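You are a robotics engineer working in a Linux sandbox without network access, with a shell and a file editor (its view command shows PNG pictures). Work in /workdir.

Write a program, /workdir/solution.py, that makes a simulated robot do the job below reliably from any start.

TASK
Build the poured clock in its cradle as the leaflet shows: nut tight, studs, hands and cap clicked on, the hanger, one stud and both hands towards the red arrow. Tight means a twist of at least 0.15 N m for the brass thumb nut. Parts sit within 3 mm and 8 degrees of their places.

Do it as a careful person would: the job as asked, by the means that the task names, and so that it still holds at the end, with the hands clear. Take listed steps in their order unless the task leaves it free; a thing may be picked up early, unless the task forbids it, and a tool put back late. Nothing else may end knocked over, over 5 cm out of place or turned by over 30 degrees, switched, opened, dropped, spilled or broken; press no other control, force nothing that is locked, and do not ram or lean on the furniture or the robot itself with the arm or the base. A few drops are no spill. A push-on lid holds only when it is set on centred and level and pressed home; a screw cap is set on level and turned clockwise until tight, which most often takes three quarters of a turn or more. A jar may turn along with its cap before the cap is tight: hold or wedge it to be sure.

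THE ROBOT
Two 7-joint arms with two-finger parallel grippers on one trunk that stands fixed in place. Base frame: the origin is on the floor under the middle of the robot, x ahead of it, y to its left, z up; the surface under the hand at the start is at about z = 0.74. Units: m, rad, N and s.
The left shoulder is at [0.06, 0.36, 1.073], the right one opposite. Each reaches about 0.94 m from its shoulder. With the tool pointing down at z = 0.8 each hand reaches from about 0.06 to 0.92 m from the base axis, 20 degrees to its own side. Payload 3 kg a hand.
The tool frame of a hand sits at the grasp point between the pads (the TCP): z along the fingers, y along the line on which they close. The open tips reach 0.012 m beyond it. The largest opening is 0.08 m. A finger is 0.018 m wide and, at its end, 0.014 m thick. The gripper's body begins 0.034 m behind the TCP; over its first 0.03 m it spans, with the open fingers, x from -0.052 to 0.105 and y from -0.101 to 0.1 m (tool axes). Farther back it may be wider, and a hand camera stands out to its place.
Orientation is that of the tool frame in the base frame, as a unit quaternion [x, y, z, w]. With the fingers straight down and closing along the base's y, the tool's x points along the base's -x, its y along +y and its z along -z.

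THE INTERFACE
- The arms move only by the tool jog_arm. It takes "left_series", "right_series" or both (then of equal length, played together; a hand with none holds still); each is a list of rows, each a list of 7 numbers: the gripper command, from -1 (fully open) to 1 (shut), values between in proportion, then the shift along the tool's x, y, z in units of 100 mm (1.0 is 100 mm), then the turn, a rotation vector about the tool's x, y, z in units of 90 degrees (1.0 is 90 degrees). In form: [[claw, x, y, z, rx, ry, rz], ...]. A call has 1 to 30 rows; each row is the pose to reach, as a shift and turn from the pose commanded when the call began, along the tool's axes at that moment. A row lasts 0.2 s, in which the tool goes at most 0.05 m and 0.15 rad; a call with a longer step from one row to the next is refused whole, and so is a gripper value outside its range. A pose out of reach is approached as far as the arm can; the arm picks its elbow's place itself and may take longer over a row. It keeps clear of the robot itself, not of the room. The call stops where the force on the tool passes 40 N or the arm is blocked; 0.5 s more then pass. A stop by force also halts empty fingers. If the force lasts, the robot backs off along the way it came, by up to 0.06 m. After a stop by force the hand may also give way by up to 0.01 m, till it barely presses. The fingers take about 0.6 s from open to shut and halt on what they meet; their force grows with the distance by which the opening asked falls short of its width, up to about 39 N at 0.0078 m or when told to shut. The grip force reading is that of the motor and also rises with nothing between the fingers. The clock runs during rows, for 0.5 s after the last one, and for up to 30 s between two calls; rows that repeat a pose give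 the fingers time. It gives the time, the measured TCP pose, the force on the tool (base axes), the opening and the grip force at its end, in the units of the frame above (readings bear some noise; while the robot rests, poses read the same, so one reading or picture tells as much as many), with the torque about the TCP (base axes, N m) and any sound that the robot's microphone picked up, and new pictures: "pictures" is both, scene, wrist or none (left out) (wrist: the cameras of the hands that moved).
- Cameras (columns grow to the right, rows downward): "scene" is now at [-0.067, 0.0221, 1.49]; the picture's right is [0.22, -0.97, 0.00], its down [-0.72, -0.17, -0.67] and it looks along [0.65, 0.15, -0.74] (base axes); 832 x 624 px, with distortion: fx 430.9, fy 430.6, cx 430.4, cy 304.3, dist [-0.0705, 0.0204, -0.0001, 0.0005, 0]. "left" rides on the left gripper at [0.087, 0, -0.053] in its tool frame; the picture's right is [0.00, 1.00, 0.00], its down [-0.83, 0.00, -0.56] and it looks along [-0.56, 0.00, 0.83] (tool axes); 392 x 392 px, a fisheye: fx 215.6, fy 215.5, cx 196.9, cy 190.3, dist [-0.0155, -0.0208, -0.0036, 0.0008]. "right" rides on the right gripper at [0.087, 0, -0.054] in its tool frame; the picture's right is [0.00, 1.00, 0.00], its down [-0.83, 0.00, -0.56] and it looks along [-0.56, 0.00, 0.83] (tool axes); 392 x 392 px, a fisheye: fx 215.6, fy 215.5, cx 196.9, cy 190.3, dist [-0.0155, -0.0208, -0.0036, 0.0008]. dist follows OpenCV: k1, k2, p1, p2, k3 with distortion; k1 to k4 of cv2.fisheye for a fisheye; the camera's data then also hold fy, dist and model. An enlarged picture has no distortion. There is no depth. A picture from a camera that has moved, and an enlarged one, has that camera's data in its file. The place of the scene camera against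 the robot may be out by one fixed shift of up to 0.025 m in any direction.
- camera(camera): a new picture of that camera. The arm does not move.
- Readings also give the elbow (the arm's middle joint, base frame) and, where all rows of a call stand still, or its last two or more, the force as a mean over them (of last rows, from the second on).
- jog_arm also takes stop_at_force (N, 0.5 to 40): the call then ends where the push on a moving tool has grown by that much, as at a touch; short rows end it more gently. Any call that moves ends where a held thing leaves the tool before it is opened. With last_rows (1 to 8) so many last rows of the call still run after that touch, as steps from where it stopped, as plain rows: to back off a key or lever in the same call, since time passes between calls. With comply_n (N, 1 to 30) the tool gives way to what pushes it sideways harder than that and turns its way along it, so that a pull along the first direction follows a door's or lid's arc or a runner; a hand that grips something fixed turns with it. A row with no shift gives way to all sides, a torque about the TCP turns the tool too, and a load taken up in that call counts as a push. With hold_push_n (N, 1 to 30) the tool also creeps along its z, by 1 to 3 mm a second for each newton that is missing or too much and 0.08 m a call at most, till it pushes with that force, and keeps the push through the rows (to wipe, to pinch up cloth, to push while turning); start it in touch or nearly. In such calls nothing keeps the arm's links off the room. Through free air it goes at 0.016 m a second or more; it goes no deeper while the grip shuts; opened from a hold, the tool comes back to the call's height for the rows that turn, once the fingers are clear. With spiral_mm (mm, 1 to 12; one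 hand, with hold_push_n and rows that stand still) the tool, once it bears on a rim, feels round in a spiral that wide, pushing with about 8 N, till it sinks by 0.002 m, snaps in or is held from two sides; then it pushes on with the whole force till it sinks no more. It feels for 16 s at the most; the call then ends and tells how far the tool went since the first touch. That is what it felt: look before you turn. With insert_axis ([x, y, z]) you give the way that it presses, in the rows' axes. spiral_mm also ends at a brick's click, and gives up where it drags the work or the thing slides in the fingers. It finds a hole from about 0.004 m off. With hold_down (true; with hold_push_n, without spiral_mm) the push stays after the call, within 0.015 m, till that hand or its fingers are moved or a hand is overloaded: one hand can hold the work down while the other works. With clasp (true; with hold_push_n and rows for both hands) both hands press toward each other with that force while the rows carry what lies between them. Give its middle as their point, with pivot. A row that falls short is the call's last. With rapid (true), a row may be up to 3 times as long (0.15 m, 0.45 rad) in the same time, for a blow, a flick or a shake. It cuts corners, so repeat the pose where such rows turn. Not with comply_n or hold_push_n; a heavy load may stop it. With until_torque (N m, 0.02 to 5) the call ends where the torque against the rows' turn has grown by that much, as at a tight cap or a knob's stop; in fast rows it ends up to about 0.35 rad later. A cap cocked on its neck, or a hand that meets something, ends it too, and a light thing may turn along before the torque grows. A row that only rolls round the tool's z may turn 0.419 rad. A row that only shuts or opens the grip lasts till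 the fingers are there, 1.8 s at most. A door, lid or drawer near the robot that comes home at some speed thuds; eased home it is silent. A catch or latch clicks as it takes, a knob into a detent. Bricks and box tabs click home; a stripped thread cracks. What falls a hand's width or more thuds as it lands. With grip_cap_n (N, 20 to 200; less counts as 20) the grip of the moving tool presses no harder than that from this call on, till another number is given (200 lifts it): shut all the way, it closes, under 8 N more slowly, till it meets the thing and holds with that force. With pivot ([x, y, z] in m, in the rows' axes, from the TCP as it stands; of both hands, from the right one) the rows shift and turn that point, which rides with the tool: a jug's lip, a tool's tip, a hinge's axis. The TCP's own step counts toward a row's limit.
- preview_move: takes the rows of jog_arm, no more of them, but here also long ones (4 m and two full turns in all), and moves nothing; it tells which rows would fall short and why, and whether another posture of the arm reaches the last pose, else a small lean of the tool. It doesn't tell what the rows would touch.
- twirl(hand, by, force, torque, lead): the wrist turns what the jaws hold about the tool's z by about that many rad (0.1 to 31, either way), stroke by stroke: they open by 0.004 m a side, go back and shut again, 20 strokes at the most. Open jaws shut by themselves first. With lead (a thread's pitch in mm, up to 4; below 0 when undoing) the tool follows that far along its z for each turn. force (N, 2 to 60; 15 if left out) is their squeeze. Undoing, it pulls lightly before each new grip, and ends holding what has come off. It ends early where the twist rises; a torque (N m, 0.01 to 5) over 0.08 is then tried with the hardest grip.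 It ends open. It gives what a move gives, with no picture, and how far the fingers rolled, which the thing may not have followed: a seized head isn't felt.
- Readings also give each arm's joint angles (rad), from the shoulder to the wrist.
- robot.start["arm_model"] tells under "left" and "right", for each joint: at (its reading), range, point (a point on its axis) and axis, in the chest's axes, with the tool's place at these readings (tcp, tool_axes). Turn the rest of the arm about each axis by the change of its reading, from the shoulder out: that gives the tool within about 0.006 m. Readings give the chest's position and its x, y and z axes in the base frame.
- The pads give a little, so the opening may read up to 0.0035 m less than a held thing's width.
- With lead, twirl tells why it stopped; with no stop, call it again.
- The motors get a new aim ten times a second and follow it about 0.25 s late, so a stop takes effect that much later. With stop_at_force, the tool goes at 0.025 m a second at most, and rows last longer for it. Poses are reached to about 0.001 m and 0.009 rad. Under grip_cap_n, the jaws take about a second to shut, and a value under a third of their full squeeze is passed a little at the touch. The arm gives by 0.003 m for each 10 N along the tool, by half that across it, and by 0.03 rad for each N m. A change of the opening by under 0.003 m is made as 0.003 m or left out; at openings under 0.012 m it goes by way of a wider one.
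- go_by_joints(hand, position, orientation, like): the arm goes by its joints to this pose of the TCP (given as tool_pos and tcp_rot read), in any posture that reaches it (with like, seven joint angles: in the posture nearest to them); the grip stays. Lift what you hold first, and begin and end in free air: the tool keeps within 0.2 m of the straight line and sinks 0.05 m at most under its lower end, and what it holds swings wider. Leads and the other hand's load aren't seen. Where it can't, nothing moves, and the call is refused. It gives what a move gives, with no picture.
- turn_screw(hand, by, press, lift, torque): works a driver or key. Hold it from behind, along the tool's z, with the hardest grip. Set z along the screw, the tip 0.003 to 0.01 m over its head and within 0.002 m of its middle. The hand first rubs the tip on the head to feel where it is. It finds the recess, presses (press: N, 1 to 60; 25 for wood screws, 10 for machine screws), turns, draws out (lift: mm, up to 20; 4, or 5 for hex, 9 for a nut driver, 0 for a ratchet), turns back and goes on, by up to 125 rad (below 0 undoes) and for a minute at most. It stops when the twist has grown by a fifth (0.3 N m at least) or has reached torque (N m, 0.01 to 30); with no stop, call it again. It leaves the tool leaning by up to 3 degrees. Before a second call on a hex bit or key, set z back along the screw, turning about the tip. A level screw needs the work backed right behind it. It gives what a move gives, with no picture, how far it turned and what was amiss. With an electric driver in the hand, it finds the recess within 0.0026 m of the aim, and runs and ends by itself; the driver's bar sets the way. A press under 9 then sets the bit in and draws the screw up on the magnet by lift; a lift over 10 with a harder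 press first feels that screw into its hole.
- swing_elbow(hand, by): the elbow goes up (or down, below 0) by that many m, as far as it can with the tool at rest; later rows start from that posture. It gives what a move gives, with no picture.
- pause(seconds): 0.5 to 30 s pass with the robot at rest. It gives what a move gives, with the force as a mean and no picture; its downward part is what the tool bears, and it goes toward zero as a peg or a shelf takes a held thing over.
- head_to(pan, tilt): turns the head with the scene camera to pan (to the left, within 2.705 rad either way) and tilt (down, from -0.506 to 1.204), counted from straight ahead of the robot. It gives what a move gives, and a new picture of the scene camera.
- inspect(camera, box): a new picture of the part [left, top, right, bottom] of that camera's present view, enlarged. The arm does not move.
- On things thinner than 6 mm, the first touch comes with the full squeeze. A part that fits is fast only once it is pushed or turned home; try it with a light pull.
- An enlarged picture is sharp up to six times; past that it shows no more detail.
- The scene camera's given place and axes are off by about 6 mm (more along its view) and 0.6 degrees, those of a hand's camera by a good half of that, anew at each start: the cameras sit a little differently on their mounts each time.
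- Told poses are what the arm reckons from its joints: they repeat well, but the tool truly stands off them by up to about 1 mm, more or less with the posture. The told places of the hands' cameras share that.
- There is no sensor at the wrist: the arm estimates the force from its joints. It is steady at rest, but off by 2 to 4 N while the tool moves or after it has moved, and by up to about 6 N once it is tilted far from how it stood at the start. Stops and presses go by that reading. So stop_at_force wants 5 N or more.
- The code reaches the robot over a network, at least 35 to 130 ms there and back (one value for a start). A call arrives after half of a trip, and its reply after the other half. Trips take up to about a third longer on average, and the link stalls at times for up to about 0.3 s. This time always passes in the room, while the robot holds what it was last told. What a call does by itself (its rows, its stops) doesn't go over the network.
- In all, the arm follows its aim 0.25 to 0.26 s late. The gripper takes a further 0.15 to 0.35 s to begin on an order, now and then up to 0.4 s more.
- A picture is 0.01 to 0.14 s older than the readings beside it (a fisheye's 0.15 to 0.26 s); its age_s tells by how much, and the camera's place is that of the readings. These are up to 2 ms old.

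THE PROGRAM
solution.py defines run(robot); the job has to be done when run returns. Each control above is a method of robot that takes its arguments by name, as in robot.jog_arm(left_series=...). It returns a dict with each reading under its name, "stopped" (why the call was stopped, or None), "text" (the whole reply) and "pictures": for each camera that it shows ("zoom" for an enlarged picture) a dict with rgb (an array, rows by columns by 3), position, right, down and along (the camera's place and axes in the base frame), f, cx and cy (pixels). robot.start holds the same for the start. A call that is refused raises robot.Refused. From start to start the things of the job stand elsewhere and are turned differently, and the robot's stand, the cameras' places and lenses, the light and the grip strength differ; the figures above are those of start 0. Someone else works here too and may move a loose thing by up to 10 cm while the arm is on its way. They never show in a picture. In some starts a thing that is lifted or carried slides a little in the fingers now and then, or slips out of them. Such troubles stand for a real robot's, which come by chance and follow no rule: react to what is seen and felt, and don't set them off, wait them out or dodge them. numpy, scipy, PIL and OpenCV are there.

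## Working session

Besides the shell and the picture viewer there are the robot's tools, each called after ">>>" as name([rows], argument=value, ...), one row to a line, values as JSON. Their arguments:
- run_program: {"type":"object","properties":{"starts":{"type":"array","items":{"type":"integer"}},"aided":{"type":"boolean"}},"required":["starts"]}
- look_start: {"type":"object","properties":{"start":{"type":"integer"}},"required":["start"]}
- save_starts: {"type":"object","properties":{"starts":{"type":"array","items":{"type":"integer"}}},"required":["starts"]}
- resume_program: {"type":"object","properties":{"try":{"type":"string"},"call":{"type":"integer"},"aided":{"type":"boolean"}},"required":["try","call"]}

Start 0 reads:
time: 0.0
left_tool_pos: [0.5421, 0.2761, 0.9895]
left_tcp_rot: [-0.002, 1.0, 0.0, 0.001]
left_ft_force: [0.0, 0.0, 0.0]
left_moment: [0.0, 0.0, 0.0]
left_grip_width: 0.0801
left_grip_force: 0.1
left_joint angles: [0.089, -0.066, 0.084, 2.375, 0.007, 0.829, 0.171]
left_elbow: [0.1202, 0.348, 1.394]
right_tool_pos: [0.502, -0.2611, 1.0545]
right_tcp_rot: [0.0, 1.0, 0.0, 0.0]
right_ft_force: [0.0, 0.0, 0.0]
right_moment: [0.0, 0.0, 0.0]
right_grip_width: 0.0801
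right_grip_force: 0.0
right_joint angles: [0.122, -0.265, 0.094, 2.407, 0.03, 1.0, 0.197]
right_elbow: [0.0559, -0.3529, 1.3989]
chest position: [0.0002, 0.0001, 1.073]
chest axes: [[1.0, 0.0004, 0.0], [-0.0004, 1.0, 0.0], [0.0, 0.0, 1.0]]
head pan, tilt: [0.223, 0.836]
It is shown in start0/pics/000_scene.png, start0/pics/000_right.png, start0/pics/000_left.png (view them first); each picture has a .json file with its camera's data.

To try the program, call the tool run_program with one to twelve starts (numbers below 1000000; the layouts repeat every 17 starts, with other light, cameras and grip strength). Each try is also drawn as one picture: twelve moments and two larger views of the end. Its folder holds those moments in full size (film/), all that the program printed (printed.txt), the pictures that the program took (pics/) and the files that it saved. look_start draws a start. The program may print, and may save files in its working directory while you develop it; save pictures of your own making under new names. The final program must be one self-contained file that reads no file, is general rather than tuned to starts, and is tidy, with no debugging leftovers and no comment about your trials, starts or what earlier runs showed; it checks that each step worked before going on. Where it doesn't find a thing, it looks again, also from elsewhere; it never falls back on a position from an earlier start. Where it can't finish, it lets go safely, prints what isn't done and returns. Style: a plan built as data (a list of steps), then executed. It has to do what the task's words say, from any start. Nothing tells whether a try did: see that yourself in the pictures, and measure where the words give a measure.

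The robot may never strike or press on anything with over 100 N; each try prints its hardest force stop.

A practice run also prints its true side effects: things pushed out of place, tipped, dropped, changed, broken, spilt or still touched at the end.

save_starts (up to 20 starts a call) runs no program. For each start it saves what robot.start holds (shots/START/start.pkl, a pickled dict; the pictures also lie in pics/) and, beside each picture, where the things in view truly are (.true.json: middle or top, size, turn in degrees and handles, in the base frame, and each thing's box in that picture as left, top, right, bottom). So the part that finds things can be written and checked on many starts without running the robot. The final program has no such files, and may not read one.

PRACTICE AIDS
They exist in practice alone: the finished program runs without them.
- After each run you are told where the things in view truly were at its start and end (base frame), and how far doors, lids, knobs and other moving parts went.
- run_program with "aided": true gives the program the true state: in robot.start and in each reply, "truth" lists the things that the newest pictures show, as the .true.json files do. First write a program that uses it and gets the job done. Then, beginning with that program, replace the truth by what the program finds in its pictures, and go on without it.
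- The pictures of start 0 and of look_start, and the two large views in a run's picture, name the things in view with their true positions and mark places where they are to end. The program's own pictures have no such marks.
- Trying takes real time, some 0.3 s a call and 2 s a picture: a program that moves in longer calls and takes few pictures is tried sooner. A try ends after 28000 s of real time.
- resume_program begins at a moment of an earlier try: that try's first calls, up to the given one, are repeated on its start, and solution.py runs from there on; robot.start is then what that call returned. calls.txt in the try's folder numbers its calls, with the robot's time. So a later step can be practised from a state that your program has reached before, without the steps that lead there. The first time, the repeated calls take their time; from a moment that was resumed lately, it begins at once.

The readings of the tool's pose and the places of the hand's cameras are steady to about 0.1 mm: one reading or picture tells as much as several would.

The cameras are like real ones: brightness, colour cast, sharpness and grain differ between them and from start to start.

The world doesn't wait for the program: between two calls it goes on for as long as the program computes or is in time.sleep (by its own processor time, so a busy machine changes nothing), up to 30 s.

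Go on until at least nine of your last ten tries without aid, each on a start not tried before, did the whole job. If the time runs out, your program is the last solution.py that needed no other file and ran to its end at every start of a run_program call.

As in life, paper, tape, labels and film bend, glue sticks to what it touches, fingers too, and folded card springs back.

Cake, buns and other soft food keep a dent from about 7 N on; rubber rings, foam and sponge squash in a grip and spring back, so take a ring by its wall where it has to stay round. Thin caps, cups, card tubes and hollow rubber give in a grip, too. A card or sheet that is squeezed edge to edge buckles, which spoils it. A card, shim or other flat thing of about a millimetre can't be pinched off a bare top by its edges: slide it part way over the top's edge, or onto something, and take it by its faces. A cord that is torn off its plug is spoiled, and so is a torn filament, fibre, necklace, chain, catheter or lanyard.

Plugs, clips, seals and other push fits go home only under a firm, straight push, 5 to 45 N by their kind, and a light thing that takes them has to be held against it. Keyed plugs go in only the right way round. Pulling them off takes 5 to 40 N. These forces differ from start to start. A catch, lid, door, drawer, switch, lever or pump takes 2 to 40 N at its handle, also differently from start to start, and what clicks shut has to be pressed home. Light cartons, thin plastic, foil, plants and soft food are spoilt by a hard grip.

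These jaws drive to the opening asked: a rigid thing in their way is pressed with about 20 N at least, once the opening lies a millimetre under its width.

```bash
cd /workdir; ls -laR . | head -50; cat start0/pics/*.json; nproc; free -g; python3 -c "import cv2, scipy, numpy; print(cv2.__version__, scipy.__version__, numpy.__version__)"
```

```text
.:
total 16
drwxr-xr-x  4 agent agent 4096 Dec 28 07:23 .
drwxr-xr-x 22 root  root  4096 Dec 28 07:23 ..
drwxr-xr-x  2 agent agent 4096 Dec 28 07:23 pics
drwxr-xr-x  3 agent agent 4096 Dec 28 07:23 start0

./pics:
total 8
drwxr-xr-x 2 agent agent 4096 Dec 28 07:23 .
drwxr-xr-x 4 agent agent 4096 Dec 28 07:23 ..

./start0:
total 12
drwxr-xr-x 3 agent agent 4096 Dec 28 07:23 .
drwxr-xr-x 4 agent agent 4096 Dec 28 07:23 ..
drwxr-xr-x 2 agent agent 4096 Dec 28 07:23 pics

./start0/pics:
total 1112
drwxr-xr-x 2 agent agent   4096 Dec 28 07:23 .
drwxr-xr-x 3 agent agent   4096 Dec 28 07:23 ..
-rw-r--r-- 1 agent agent    274 Jan  1  1970 000_left.json
-rw-r--r-- 1 agent agent 200041 Jan  1  1970 000_left.png
-rw-r--r-- 1 agent agent    275 Jan  1  1970 000_right.json
-rw-r--r-- 1 agent agent 191653 Jan  1  1970 000_right.png
-rw-r--r-- 1 agent agent    275 Jan  1  1970 000_scene.json
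-rw-r--r-- 1 agent agent 722332 Jan  1  1970 000_scene.png
{"position": [0.4553, 0.2743, 1.0423], "right": [-0.0023, 1.0, -0.0008], "down": [0.8262, 0.0024, 0.5633], "along": [0.5633, 0.0006, -0.8262], "f": 215.6, "cx": 196.9, "cy": 190.3, "fy": 215.5, "dist": [-0.0155, -0.0208, -0.0036, 0.0008], "model": "fisheye", "age_s": 0.233}{"position": [0.4163, -0.261, 1.1075], "right": [0.0008, 1.0, -0.0001], "down": [0.8276, -0.0005, 0.5613], "along": [0.5613, -0.0005, -0.8276], "f": 215.6, "cx": 196.9, "cy": 190.3, "fy": 215.5, "dist": [-0.0155, -0.0208, -0.0036, 0.0008], "model": "fisheye", "age_s": 0.191}{"position": [-0.067, 0.0221, 1.49], "right": [0.2225, -0.9749, 0.0], "down": [-0.7237, -0.1652, -0.6701], "along": [0.6533, 0.1491, -0.7423], "f": 430.9, "cx": 430.4, "cy": 304.3, "fy": 430.6, "dist": [-0.0705, 0.0204, -0.0001, 0.0005, 0], "model": "radial", "age_s": 0.036}2
               total        used        free      shared  buff/cache   available
Mem:               3           0           3           0           0           3
Swap:              0           0           0
4.12.0 1.16.1 2.3.5
```

View /workdir/start0/pics/000_scene.png

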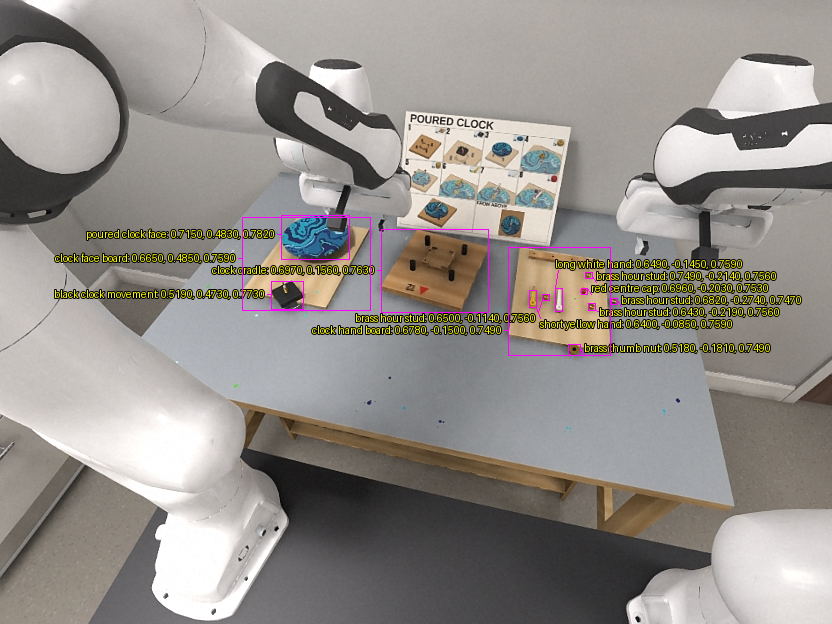

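View /workdir/start0/pics/000_left.png

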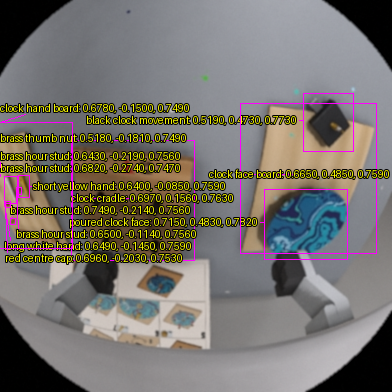

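View /workdir/start0/pics/000_right.png

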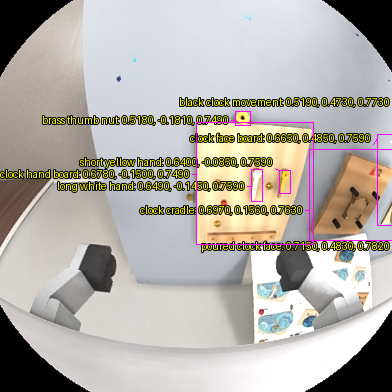

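>>> save_starts(starts=[0,1,2,3,4,5,6,7,8,9,10,11,12,13,14,15,16])

```text
shots/0: start.pkl, pics/000_scene.true.json, pics/000_right.true.json, pics/000_left.true.json
shots/1: start.pkl, pics/000_scene.true.json, pics/000_right.true.json, pics/000_left.true.json
shots/2: start.pkl, pics/000_scene.true.json, pics/000_right.true.json, pics/000_left.true.json
shots/3: start.pkl, pics/000_scene.true.json, pics/000_right.true.json, pics/000_left.true.json
shots/4: start.pkl, pics/000_scene.true.json, pics/000_right.true.json, pics/000_left.true.json
shots/5: start.pkl, pics/000_scene.true.json, pics/000_right.true.json, pics/000_left.true.json
shots/6: start.pkl, pics/000_scene.true.json, pics/000_right.true.json, pics/000_left.true.json
shots/7: start.pkl, pics/000_scene.true.json, pics/000_right.true.json, pics/000_left.true.json
shots/8: start.pkl, pics/000_scene.true.json, pics/000_right.true.json, pics/000_left.true.json
shots/9: start.pkl, pics/000_scene.true.json, pics/000_right.true.json, pics/000_left.true.json
shots/10: start.pkl, pics/000_scene.true.json, pics/000_right.true.json, pics/000_left.true.json
shots/11: start.pkl, pics/000_scene.true.json, pics/000_right.true.json, pics/000_left.true.json
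shots/12: start.pkl, pics/000_scene.true.json, pics/000_right.true.json, pics/000_left.true.json
shots/13: start.pkl, pics/000_scene.true.json, pics/000_right.true.json, pics/000_left.true.json
shots/14: start.pkl, pics/000_scene.true.json, pics/000_right.true.json, pics/000_left.true.json
shots/15: start.pkl, pics/000_scene.true.json, pics/000_right.true.json, pics/000_left.true.json
shots/16: start.pkl, pics/000_scene.true.json, pics/000_right.true.json, pics/000_left.true.json
```

```bash
cd /workdir; cat > solution.py <<'EOF'
import pickle
from PIL import Image
def run(robot):
    s = robot.start
    for k,v in s.items():
        if k not in ('pictures',): print(k, v)
    print(dir(robot))
    for i,box in enumerate([[390,100,580,250],[400,120,490,190],[480,125,570,195],[400,155,490,225],[480,165,570,240],[375,220,495,320],[500,240,620,360],[235,205,375,315]]):
        r = robot.inspect(camera='scene', box=box)
        p = r['pictures']['zoom']
        print({k:v for k,v in p.items() if k!='rgb'}, p['rgb'].shape)
        print(r['text'])
EOF
```

```text
(no output)
```

>>> run_program(starts=[0], aided=true)

```text
start 0: the program ran to its end; ended at 1 s after 8 calls; force stops 0; side effects: none; picture: runs/002_start0/film.png
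truly, at the start (base frame, m): clock cradle middle [0.697, 0.156, 0.763], turned 82.0 degrees; black clock movement middle [0.519, 0.473, 0.773], turned 141.0 degrees; poured clock face middle [0.715, 0.483, 0.782], turned -91.0 degrees; brass thumb nut middle [0.518, -0.181, 0.749], turned -162.0 degrees; brass hour stud middle [0.682, -0.274, 0.747], turned 53.0 degrees; brass hour stud middle [0.643, -0.219, 0.756], turned 173.0 degrees; brass hour stud middle [0.749, -0.214, 0.756], turned 124.0 degrees; brass hour stud middle [0.65, -0.114, 0.756], turned -118.0 degrees; short yellow hand middle [0.64, -0.085, 0.759], turned -90.0 degrees; long white hand middle [0.649, -0.145, 0.759], turned -90.0 degrees; red centre cap middle [0.696, -0.203, 0.753], turned -131.0 degrees; clock face board middle [0.665, 0.485, 0.759], turned -91.0 degrees; clock hand board middle [0.678, -0.15, 0.749], turned -90.0 degrees
truly, at the end (base frame, m): clock cradle middle [0.697, 0.156, 0.763], turned 82.0 degrees; black clock movement middle [0.519, 0.473, 0.773], turned 141.0 degrees; poured clock face middle [0.715, 0.483, 0.782], turned -91.0 degrees; brass thumb nut middle [0.518, -0.181, 0.749], turned -162.0 degrees; brass hour stud middle [0.682, -0.274, 0.747], turned 53.0 degrees; brass hour stud middle [0.643, -0.219, 0.756], turned 173.0 degrees; brass hour stud middle [0.749, -0.214, 0.756], turned 124.0 degrees; brass hour stud middle [0.65, -0.114, 0.756], turned -118.0 degrees; short yellow hand middle [0.64, -0.085, 0.759], turned -90.0 degrees; long white hand middle [0.649, -0.145, 0.759], turned -90.0 degrees; red centre cap middle [0.696, -0.203, 0.753], turned -131.0 degrees; clock face board middle [0.665, 0.485, 0.759], turned -91.0 degrees; clock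 hand board middle [0.678, -0.15, 0.749], turned -90.0 degrees
sizeof__', '__static_attributes__', '__str__', '__subclasshook__', '__weakref__', '_answer', '_n', 'start']
{'position': array([-0.0669,  0.0221,  1.49  ]), 'right': array([ 0.2222, -0.975 ,  0.    ]), 'down': array([-0.7237, -0.1649, -0.6701]), 'along': array([ 0.6533,  0.1489, -0.7423]), 'f': 1747.1, 'cx': 189.1, 'cy': 847.7, 'age_s': 0.016} (627, 832, 3)
4.05 times; it has an f, cx and cy of its own
{'position': array([-0.067 ,  0.0221,  1.49  ]), 'right': array([ 0.2221, -0.975 ,  0.    ]), 'down': array([-0.7237, -0.1649, -0.6701]), 'along': array([ 0.6534,  0.1489, -0.7423]), 'f': 3756.3, 'cx': 287.1, 'cy': 1629.3, 'age_s': 0.036} (627, 832, 3)
8.72 times; it has an f, cx and cy of its own
{'position': array([-0.0669,  0.0221,  1.49  ]), 'right': array([ 0.2221, -0.975 ,  0.    ]), 'down': array([-0.7237, -0.1649, -0.6701]), 'along': array([ 0.6534,  0.1488, -0.7423]), 'f': 3710.7, 'cx': -410.6, 'cy': 1573.6, 'age_s': 0.024} (627, 832, 3)
8.61 times; it has an f, cx and cy of its own
{'position': array([-0.0669,  0.0221,  1.49  ]), 'right': array([ 0.2222, -0.975 ,  0.    ]), 'down': array([-0.7237, -0.1649, -0.6701]), 'along': array([ 0.6534,  0.1489, -0.7423]), 'f': 3793.7, 'cx': 286.5, 'cy': 1327.5, 'age_s': 0.034} (627, 832, 3)
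8.80 times; it has an f, cx and cy of its own
{'position': array([-0.0669,  0.0221,  1.49  ]), 'right': array([ 0.2221, -0.975 ,  0.    ]), 'down': array([-0.7237, -0.1649, -0.6701]), 'along': array([ 0.6534,  0.1489, -0.7423]), 'f': 3518.3, 'cx': -364.8, 'cy': 1153.9, 'age_s': 0.021} (627, 832, 3)
8.17 times; it has an f, cx and cy of its own
{'position': array([-0.0669,  0.0221,  1.49  ]), 'right': array([ 0.2222, -0.975 ,  0.    ]), 'down': array([-0.7237, -0.1649, -0.6701]), 'along': array([ 0.6534,  0.1489, -0.7423]), 'f': 2690.6, 'cx': 387.2, 'cy': 528.7, 'age_s': 0.042} (627, 832, 3)
6.24 times; it has an f, cx and cy of its own
{'position': array([-0.0669,  0.0221,  1.49  ]), 'right': array([ 0.2222, -0.975 ,  0.    ]), 'down': array([-0.7237, -0.1649, -0.6701]), 'along': array([ 0.6534,  0.1489, -0.7423]), 'f': 2219.4, 'cx': -258.9, 'cy': 335.8, 'age_s': 0.029} (627, 832, 3)
5.15 times; it has an f, cx and cy of its own
{'position': array([-0.0669,  0.0221,  1.49  ]), 'right': array([ 0.2222, -0.975 ,  0.    ]), 'down': array([-0.7237, -0.1649, -0.6701]), 'along': array([ 0.6534,  0.1489, -0.7423]), 'f': 2412.2, 'cx': 1128.3, 'cy': 566.1, 'age_s': 0.016} (627, 832, 3)
5.60 times; it has an f, cx and cy of its own
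```

```bash
cd /workdir; ls -R runs | head -50; cat runs/002_start0/printed.txt | cut -c1-6000; cat runs/002_start0/calls.txt; cat shots/0/pics/000_scene.true.json
```

```text
runs:
002_start0

runs/002_start0:
calls.txt
film
film.png
pics
printed.txt
solution.py

runs/002_start0/film:
00_0s.png
01_0s.png
02_0s.png
03_0s.png
04_0s.png
05_0s.png
06_1s.png
07_1s.png
08_1s.png
09_1s.png
10_1s.png
11_1s.png

runs/002_start0/pics:
000_left.json
000_left.png
000_right.json
000_right.png
000_scene.json
000_scene.png
001_zoom.json
001_zoom.png
002_zoom.json
002_zoom.png
003_zoom.json
003_zoom.png
004_zoom.json
004_zoom.png
005_zoom.json
005_zoom.png
006_zoom.json
006_zoom.png
007_zoom.json
007_zoom.png
008_zoom.json
008_zoom.png
stopped None
text time: 0.0
left_tool_pos: [0.5421, 0.2761, 0.9895]
left_tcp_rot: [-0.002, 1.0, 0.0, 0.001]
left_ft_force: [0.0, 0.0, 0.0]
left_moment: [0.0, 0.0, 0.0]
left_grip_width: 0.0801
left_grip_force: 0.1
left_joint angles: [0.089, -0.066, 0.084, 2.375, 0.007, 0.829, 0.171]
left_elbow: [0.1202, 0.348, 1.394]
right_tool_pos: [0.502, -0.2611, 1.0545]
right_tcp_rot: [0.0, 1.0, 0.0, 0.0]
right_ft_force: [0.0, 0.0, 0.0]
right_moment: [0.0, 0.0, 0.0]
right_grip_width: 0.0801
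right_grip_force: 0.0
right_joint angles: [0.122, -0.265, 0.094, 2.407, 0.03, 1.0, 0.197]
right_elbow: [0.0559, -0.3529, 1.3989]
chest position: [0.0002, 0.0001, 1.073]
chest axes: [[1.0, 0.0004, 0.0], [-0.0004, 1.0, 0.0], [0.0, 0.0, 1.0]]
head pan, tilt: [0.223, 0.836]
time 0.0
left_tool_pos [0.5421, 0.2761, 0.9895]
left_tcp_rot [-0.002, 1.0, 0.0, 0.001]
left_ft_force [0.0, 0.0, 0.0]
left_moment [0.0, 0.0, 0.0]
left_grip_width 0.0801
left_grip_force 0.1
left_joint angles [0.089, -0.066, 0.084, 2.375, 0.007, 0.829, 0.171]
left_elbow [0.1202, 0.348, 1.394]
right_tool_pos [0.502, -0.2611, 1.0545]
right_tcp_rot [0.0, 1.0, 0.0, 0.0]
right_ft_force [0.0, 0.0, 0.0]
right_moment [0.0, 0.0, 0.0]
right_grip_width 0.0801
right_grip_force 0.0
right_joint angles [0.122, -0.265, 0.094, 2.407, 0.03, 1.0, 0.197]
right_elbow [0.0559, -0.3529, 1.3989]
chest position [0.0002, 0.0001, 1.073]
chest axes [[1.0, 0.0004, 0.0], [-0.0004, 1.0, 0.0], [0.0, 0.0, 1.0]]
head pan, tilt [0.223, 0.836]
truth [{'name': 'clock cradle', 'centre': [0.697, 0.156, 0.763], 'size': [0.2, 0.23, 0.046], 'yaw': 82.0, 'tilt': 0, 'foot_top_z': [0.74, 0.786]}, {'name': 'black clock movement', 'centre': [0.519, 0.473, 0.773], 'size': [0.056, 0.074, 0.048], 'yaw': 141.0, 'tilt': 0, 'foot_top_z': [0.749, 0.796]}, {'name': 'poured clock face', 'centre': [0.715, 0.483, 0.782], 'size': [0.17, 0.17, 0.006], 'yaw': -91.0, 'tilt': 0, 'foot_top_z': [0.779, 0.785]}, {'name': 'brass thumb nut', 'centre': [0.518, -0.181, 0.749], 'size': [0.023, 0.023, 0.009], 'yaw': -162.0, 'tilt': 26, 'foot_top_z': [0.739, 0.759]}, {'name': 'brass hour stud', 'centre': [0.682, -0.274, 0.747], 'size': [0.013, 0.013, 0.014], 'yaw': 53.0, 'tilt': 0, 'foot_top_z': [0.74, 0.754]}, {'name': 'brass hour stud', 'centre': [0.643, -0.219, 0.756], 'size':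 [0.013, 0.013, 0.014], 'yaw': 173.0, 'tilt': 0, 'foot_top_z': [0.749, 0.763]}, {'name': 'brass hour stud', 'centre': [0.749, -0.214, 0.756], 'size': [0.013, 0.013, 0.014], 'yaw': 124.0, 'tilt': 0, 'foot_top_z': [0.749, 0.763]}, {'name': 'brass hour stud', 'centre': [0.65, -0.114, 0.756], 'size': [0.013, 0.013, 0.014], 'yaw': -118.0, 'tilt': 0, 'foot_top_z': [0.749, 0.763]}, {'name': 'short yellow hand', 'centre': [0.64, -0.085, 0.759], 'size': [0.016, 0.052, 0.004], 'yaw': -90.0, 'tilt': 0, 'foot_top_z': [0.757, 0.761]}, {'name': 'long white hand', 'centre': [0.649, -0.145, 0.759], 'size': [0.016, 0.07, 0.004], 'yaw': -90.0, 'tilt': 0, 'foot_top_z': [0.757, 0.761]}, {'name': 'red centre cap', 'centre': [0.696, -0.203, 0.753], 'size': [0.013, 0.013, 0.009], 'yaw': -131.0, 'tilt': 0, 'foot_top_z': [0.749, 0.758]}, {'name': 'clock face board', 'centre': [0.665, 0.485, 0.759], 'size': [0.22, 0.3, 0.039], 'yaw': -91.0, 'tilt': 0, 'foot_top_z': [0.74, 0.779]}, {'name': 'clock hand board', 'centre': [0.678, -0.15, 0.749], 'size': [0.22, 0.3, 0.019], 'yaw': -90.0, 'tilt': 0, 'foot_top_z': [0.74, 0.759]}]
arm_model {'left': {'at': [0.08884, -0.06632, 0.0836, 2.37539, 0.00733, 0.82973, 0.17052], 'range': [[-2.86234, 2.86234], [-1.72788, 1.72788], [-2.86234, 2.86234], [0.10472, 3.03687], [-2.86234, 2.86234], [-0.57596, 3.12414], [-3.64774, 2.07694]], 'point': [[0.06, 0.36, 0.0], [0.06, 0.36, 0.0], [0.0392, 0.3619, 0.3153], [0.1203, 0.3477, 0.3207], [0.4549, 0.2906, 0.1232], [0.4549, 0.2906, 0.1232], [0.5419, 0.2759, 0.0165]], 'axis': [[0.0, 0.0, -1.0], [0.0887, 0.9961, 0.0], [0.0659, -0.0059, -0.9978], [0.1714, 0.9852, 0.0055], [-0.7291, 0.1231, 0.6732], [0.1666, 0.986, 0.0002], [-0.0025, 0.0003, 1.0]], 'slides': [False, False, False, False, False, False, False], 'tcp': [0.5422, 0.2759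, -0.0835], 'tool_axes': [[-1.0, -0.0032, -0.0025], [-0.0032, 1.0, -0.0003], [0.0025, -0.0003, -1.0]]}, 'right': {'at': [0.12235, -0.26564, 0.09372, 2.40629, 0.02915, 0.9999, 0.19705], 'range': [[-2.86234, 2.86234], [-1.72788, 1.72788], [-2.86234, 2.86234], [0.10472, 3.03687], [-2.86234, 2.86234], [-0.57596, 3.12414], [-3.64774, 2.07694]], 'point': [[0.06, -0.36, 0.0], [0.06, -0.36, 0.0], [-0.0223, -0.3701, 0.3049], [0.0554, -0.3528, 0.3265], [0.4155, -0.2785, 0.1884], [0.4155, -0.2785, 0.1884], [0.5018, -0.2612, 0.0814]], 'axis': [[0.0, 0.0, 1.0], [-0.1221, 0.9925, 0.0], [-0.2605, -0.032, 0.9649], [-0.2111, 0.9772, -0.0245], [0.8252, 0.1647, -0.5403], [-0.1957, 0.9807, 0.0], [0.0001, 0.0001, -1.0]], 'slides': [False, False, False, False, False, False, False], 'tcp': [0.5018, -0.2612, -0.0186], 'tool_axes': [[-1.0, 0.0, -0.0001], [0.0, 1.0, 0.0001], [0.0001, 0.0001, -1.0]]}}
['Refused', '__class__', '__delattr__', '__dict__', '__dir__', '__doc__', '__eq__', '__firstlineno__', '__format__', '__ge__', '__getattr__', '__getattribute__', '__getstate__', '__gt__', '__hash__', '__init__', '__init_subclass__', '__le__', '__lt__', '__module__', '__ne__', '__new__', '__reduce__', '__reduce_ex__', '__repr__', '__setattr__', '__sizeof__', '__static_attributes__', '__str__', '__subclasshook__', '__weakref__', '_answer', '_n', 'start']
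{'position': array([-0.0669,  0.0221,  1.49  ]), 'right': array([ 0.2222, -0.975 ,  0.    ]), 'down': array([-0.7237, -0.1649, -0.6701]), 'along': array([ 0.6533,  0.1489, -0.7423]), 'f': 1747.1, 'cx': 189.1, 'cy': 847.7, 'age_s': 0.016} (627, 832, 3)
4.05 times; it has an f, cx and cy of its own
{'position': array([-0.067 ,  0.0221,  1.49  ]), 'right': array([ 0.2221, -0.975 ,  0.    ]), 'down': array([-0.7237, -0.1649, -0.6701]), 'along': array([ 0.6534,  0.1489, -0.7423]), 'f': 3756.3, 'cx': 287.1, 'cy': 1629.3, 'age_s': 0.036} (627, 832, 3)
8.72 times; it has an f, cx and cy of its own
{'position': array([-0.0669,  0.0221,  1.49  ]), 'right': array([ 0.2221, -0.975 ,  0.    ]), 'down': array([-0.7237, -0.1649, -0.6701]), 'along': array([ 0.6534,  0.1488, -0.7423]), 'f': 3710.7, 'cx': -410.6, 'cy': 1573.6, 'age_s': 0.024} (627, 832, 3)
8.61 times; it has an f, cx and cy of its own
{'position': array([-0.0669,  0.0221,  1.49  ]), 'right': array([ 0.2222, -0.975 ,  0.    ]), 'down': array([-0.7237, -0.1649, -0.6701]), 'along': array([ 0.6534,  0.1489, -0.7423]), 'f': 3793.7, 'cx': 286.5, 'cy': 1327.5, 'age_s': 0.034} (627, 832, 3)
8.80 times; it has an f, cx and cy of its own
{'position': array([-0.0669,  0.0221,  1.49  ]), 'right': array([ 0.2221, -0.975 ,  0.    ]), 'down': array([-0.7237, -0.1649, -0.6701]), 'along': array([ 0.6534,  0.1489, -0.7423]), 'f': 3518.3, 'cx': -364.8, 'cy': 1153.9, 'age_s': 0.021} (627, 832, 3)
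8.17 times; it has an f, cx and cy of its own
{'position': array([-0.0669,  0.0221,  1.49  ]), 'right': array([ 0.2222, -0.975 ,  0.    ]), 'down': array([-0.7237, -0.1649, -0.6701]), 'along': array([ 0.6534,  0.1489, -0.7423]), 'f': 2690.6, 'cx': 387.2, 'cy': 528.7, 'age_s': 0.042} (627, 832, 3)
6.24 times; it has an f, cx and cy of its own
{'position': array([-0.0669,  0.0221,  1.49  ]), 'right': array([ 0.2222, -0.975 ,  0.    ]), 'down': array([-0.7237, -0.1649, -0.6701]), 'along': array([ 0.6534,  0.1489, -0.7423]), 'f': 2219.4, 'cx': -258.9, 'cy': 335.8, 'age_s': 0.029} (627, 832, 3)
5.15 times; it has an f, cx and cy of its own
{'position': array([-0.0669,  0.0221,  1.49  ]), 'right': array([ 0.2222, -0.975 ,  0.    ]), 'down': array([-0.7237, -0.1649, -0.6701]), 'along': array([ 0.6534,  0.1489, -0.7423]), 'f': 2412.2, 'cx': 1128.3, 'cy': 566.1, 'age_s': 0.016} (627, 832, 3)
5.60 times; it has an f, cx and cy of its own
1 0.1 s inspect
2 0.2 s inspect
3 0.3 s inspect
4 0.4 s inspect
5 0.6 s inspect
6 0.7 s inspect
7 0.8 s inspect
8 0.9 s inspect
{"time_s": 0.0, "things": [{"name": "clock cradle", "centre": [0.697, 0.156, 0.763], "size": [0.2, 0.23, 0.046], "yaw": 82.0, "tilt": 0, "foot_top_z": [0.74, 0.786], "box": [381, 229, 488, 312]}, {"name": "black clock movement", "centre": [0.519, 0.473, 0.773], "size": [0.056, 0.074, 0.048], "yaw": 141.0, "tilt": 0, "foot_top_z": [0.749, 0.796], "box": [271, 281, 303, 309]}, {"name": "poured clock face", "centre": [0.715, 0.483, 0.782], "size": [0.17, 0.17, 0.006], "yaw": -91.0, "tilt": 0, "foot_top_z": [0.779, 0.785], "box": [281, 215, 349, 259]}, {"name": "brass thumb nut", "centre": [0.518, -0.181, 0.749], "size": [0.023, 0.023, 0.009], "yaw": -162.0, "tilt": 26, "foot_top_z": [0.739, 0.759], "box": [568, 344, 580, 355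]}, {"name": "brass hour stud", "centre": [0.682, -0.274, 0.747], "size": [0.013, 0.013, 0.014], "yaw": 53.0, "tilt": 0, "foot_top_z": [0.74, 0.754], "box": [611, 298, 617, 304]}, {"name": "brass hour stud", "centre": [0.643, -0.219, 0.756], "size": [0.013, 0.013, 0.014], "yaw": 173.0, "tilt": 0, "foot_top_z": [0.749, 0.763], "box": [588, 303, 595, 310]}, {"name": "brass hour stud", "centre": [0.749, -0.214, 0.756], "size": [0.013, 0.013, 0.014], "yaw": 124.0, "tilt": 0, "foot_top_z": [0.749, 0.763], "box": [585, 272, 592, 278]}, {"name": "brass hour stud", "centre": [0.65, -0.114, 0.756], "size": [0.013, 0.013, 0.014], "yaw": -118.0, "tilt": 0, "foot_top_z": [0.749, 0.763], "box": [542, 294, 549, 300]}, {"name": "short yellow hand", "centre": [0.64, -0.085, 0.759], "size": [0.016, 0.052, 0.004], "yaw": -90.0, "tilt": 0, "foot_top_z": [0.757, 0.761], "box": [529, 290, 536, 307]}, {"name": "long white hand", "centre": [0.649, -0.145, 0.759], "size": [0.016, 0.07, 0.004], "yaw": -90.0, "tilt": 0, "foot_top_z": [0.757, 0.761], "box": [555, 288, 562, 311]}, {"name": "red centre cap", "centre": [0.696, -0.203, 0.753], "size": [0.013, 0.013, 0.009], "yaw": -131.0, "tilt": 0, "foot_top_z": [0.749, 0.758], "box": [581, 288, 587, 294]}, {"name": "clock face board", "centre": [0.665, 0.485, 0.759], "size": [0.22, 0.3, 0.039], "yaw": -91.0, "tilt": 0, "foot_top_z": [0.74, 0.779], "box": [242, 217, 370, 310]}, {"name": "clock hand board", "centre": [0.678, -0.15, 0.749], "size": [0.22, 0.3, 0.019], "yaw": -90.0, "tilt": 0, "foot_top_z": [0.74, 0.759], "box": [508, 247, 610, 355]}]}
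```

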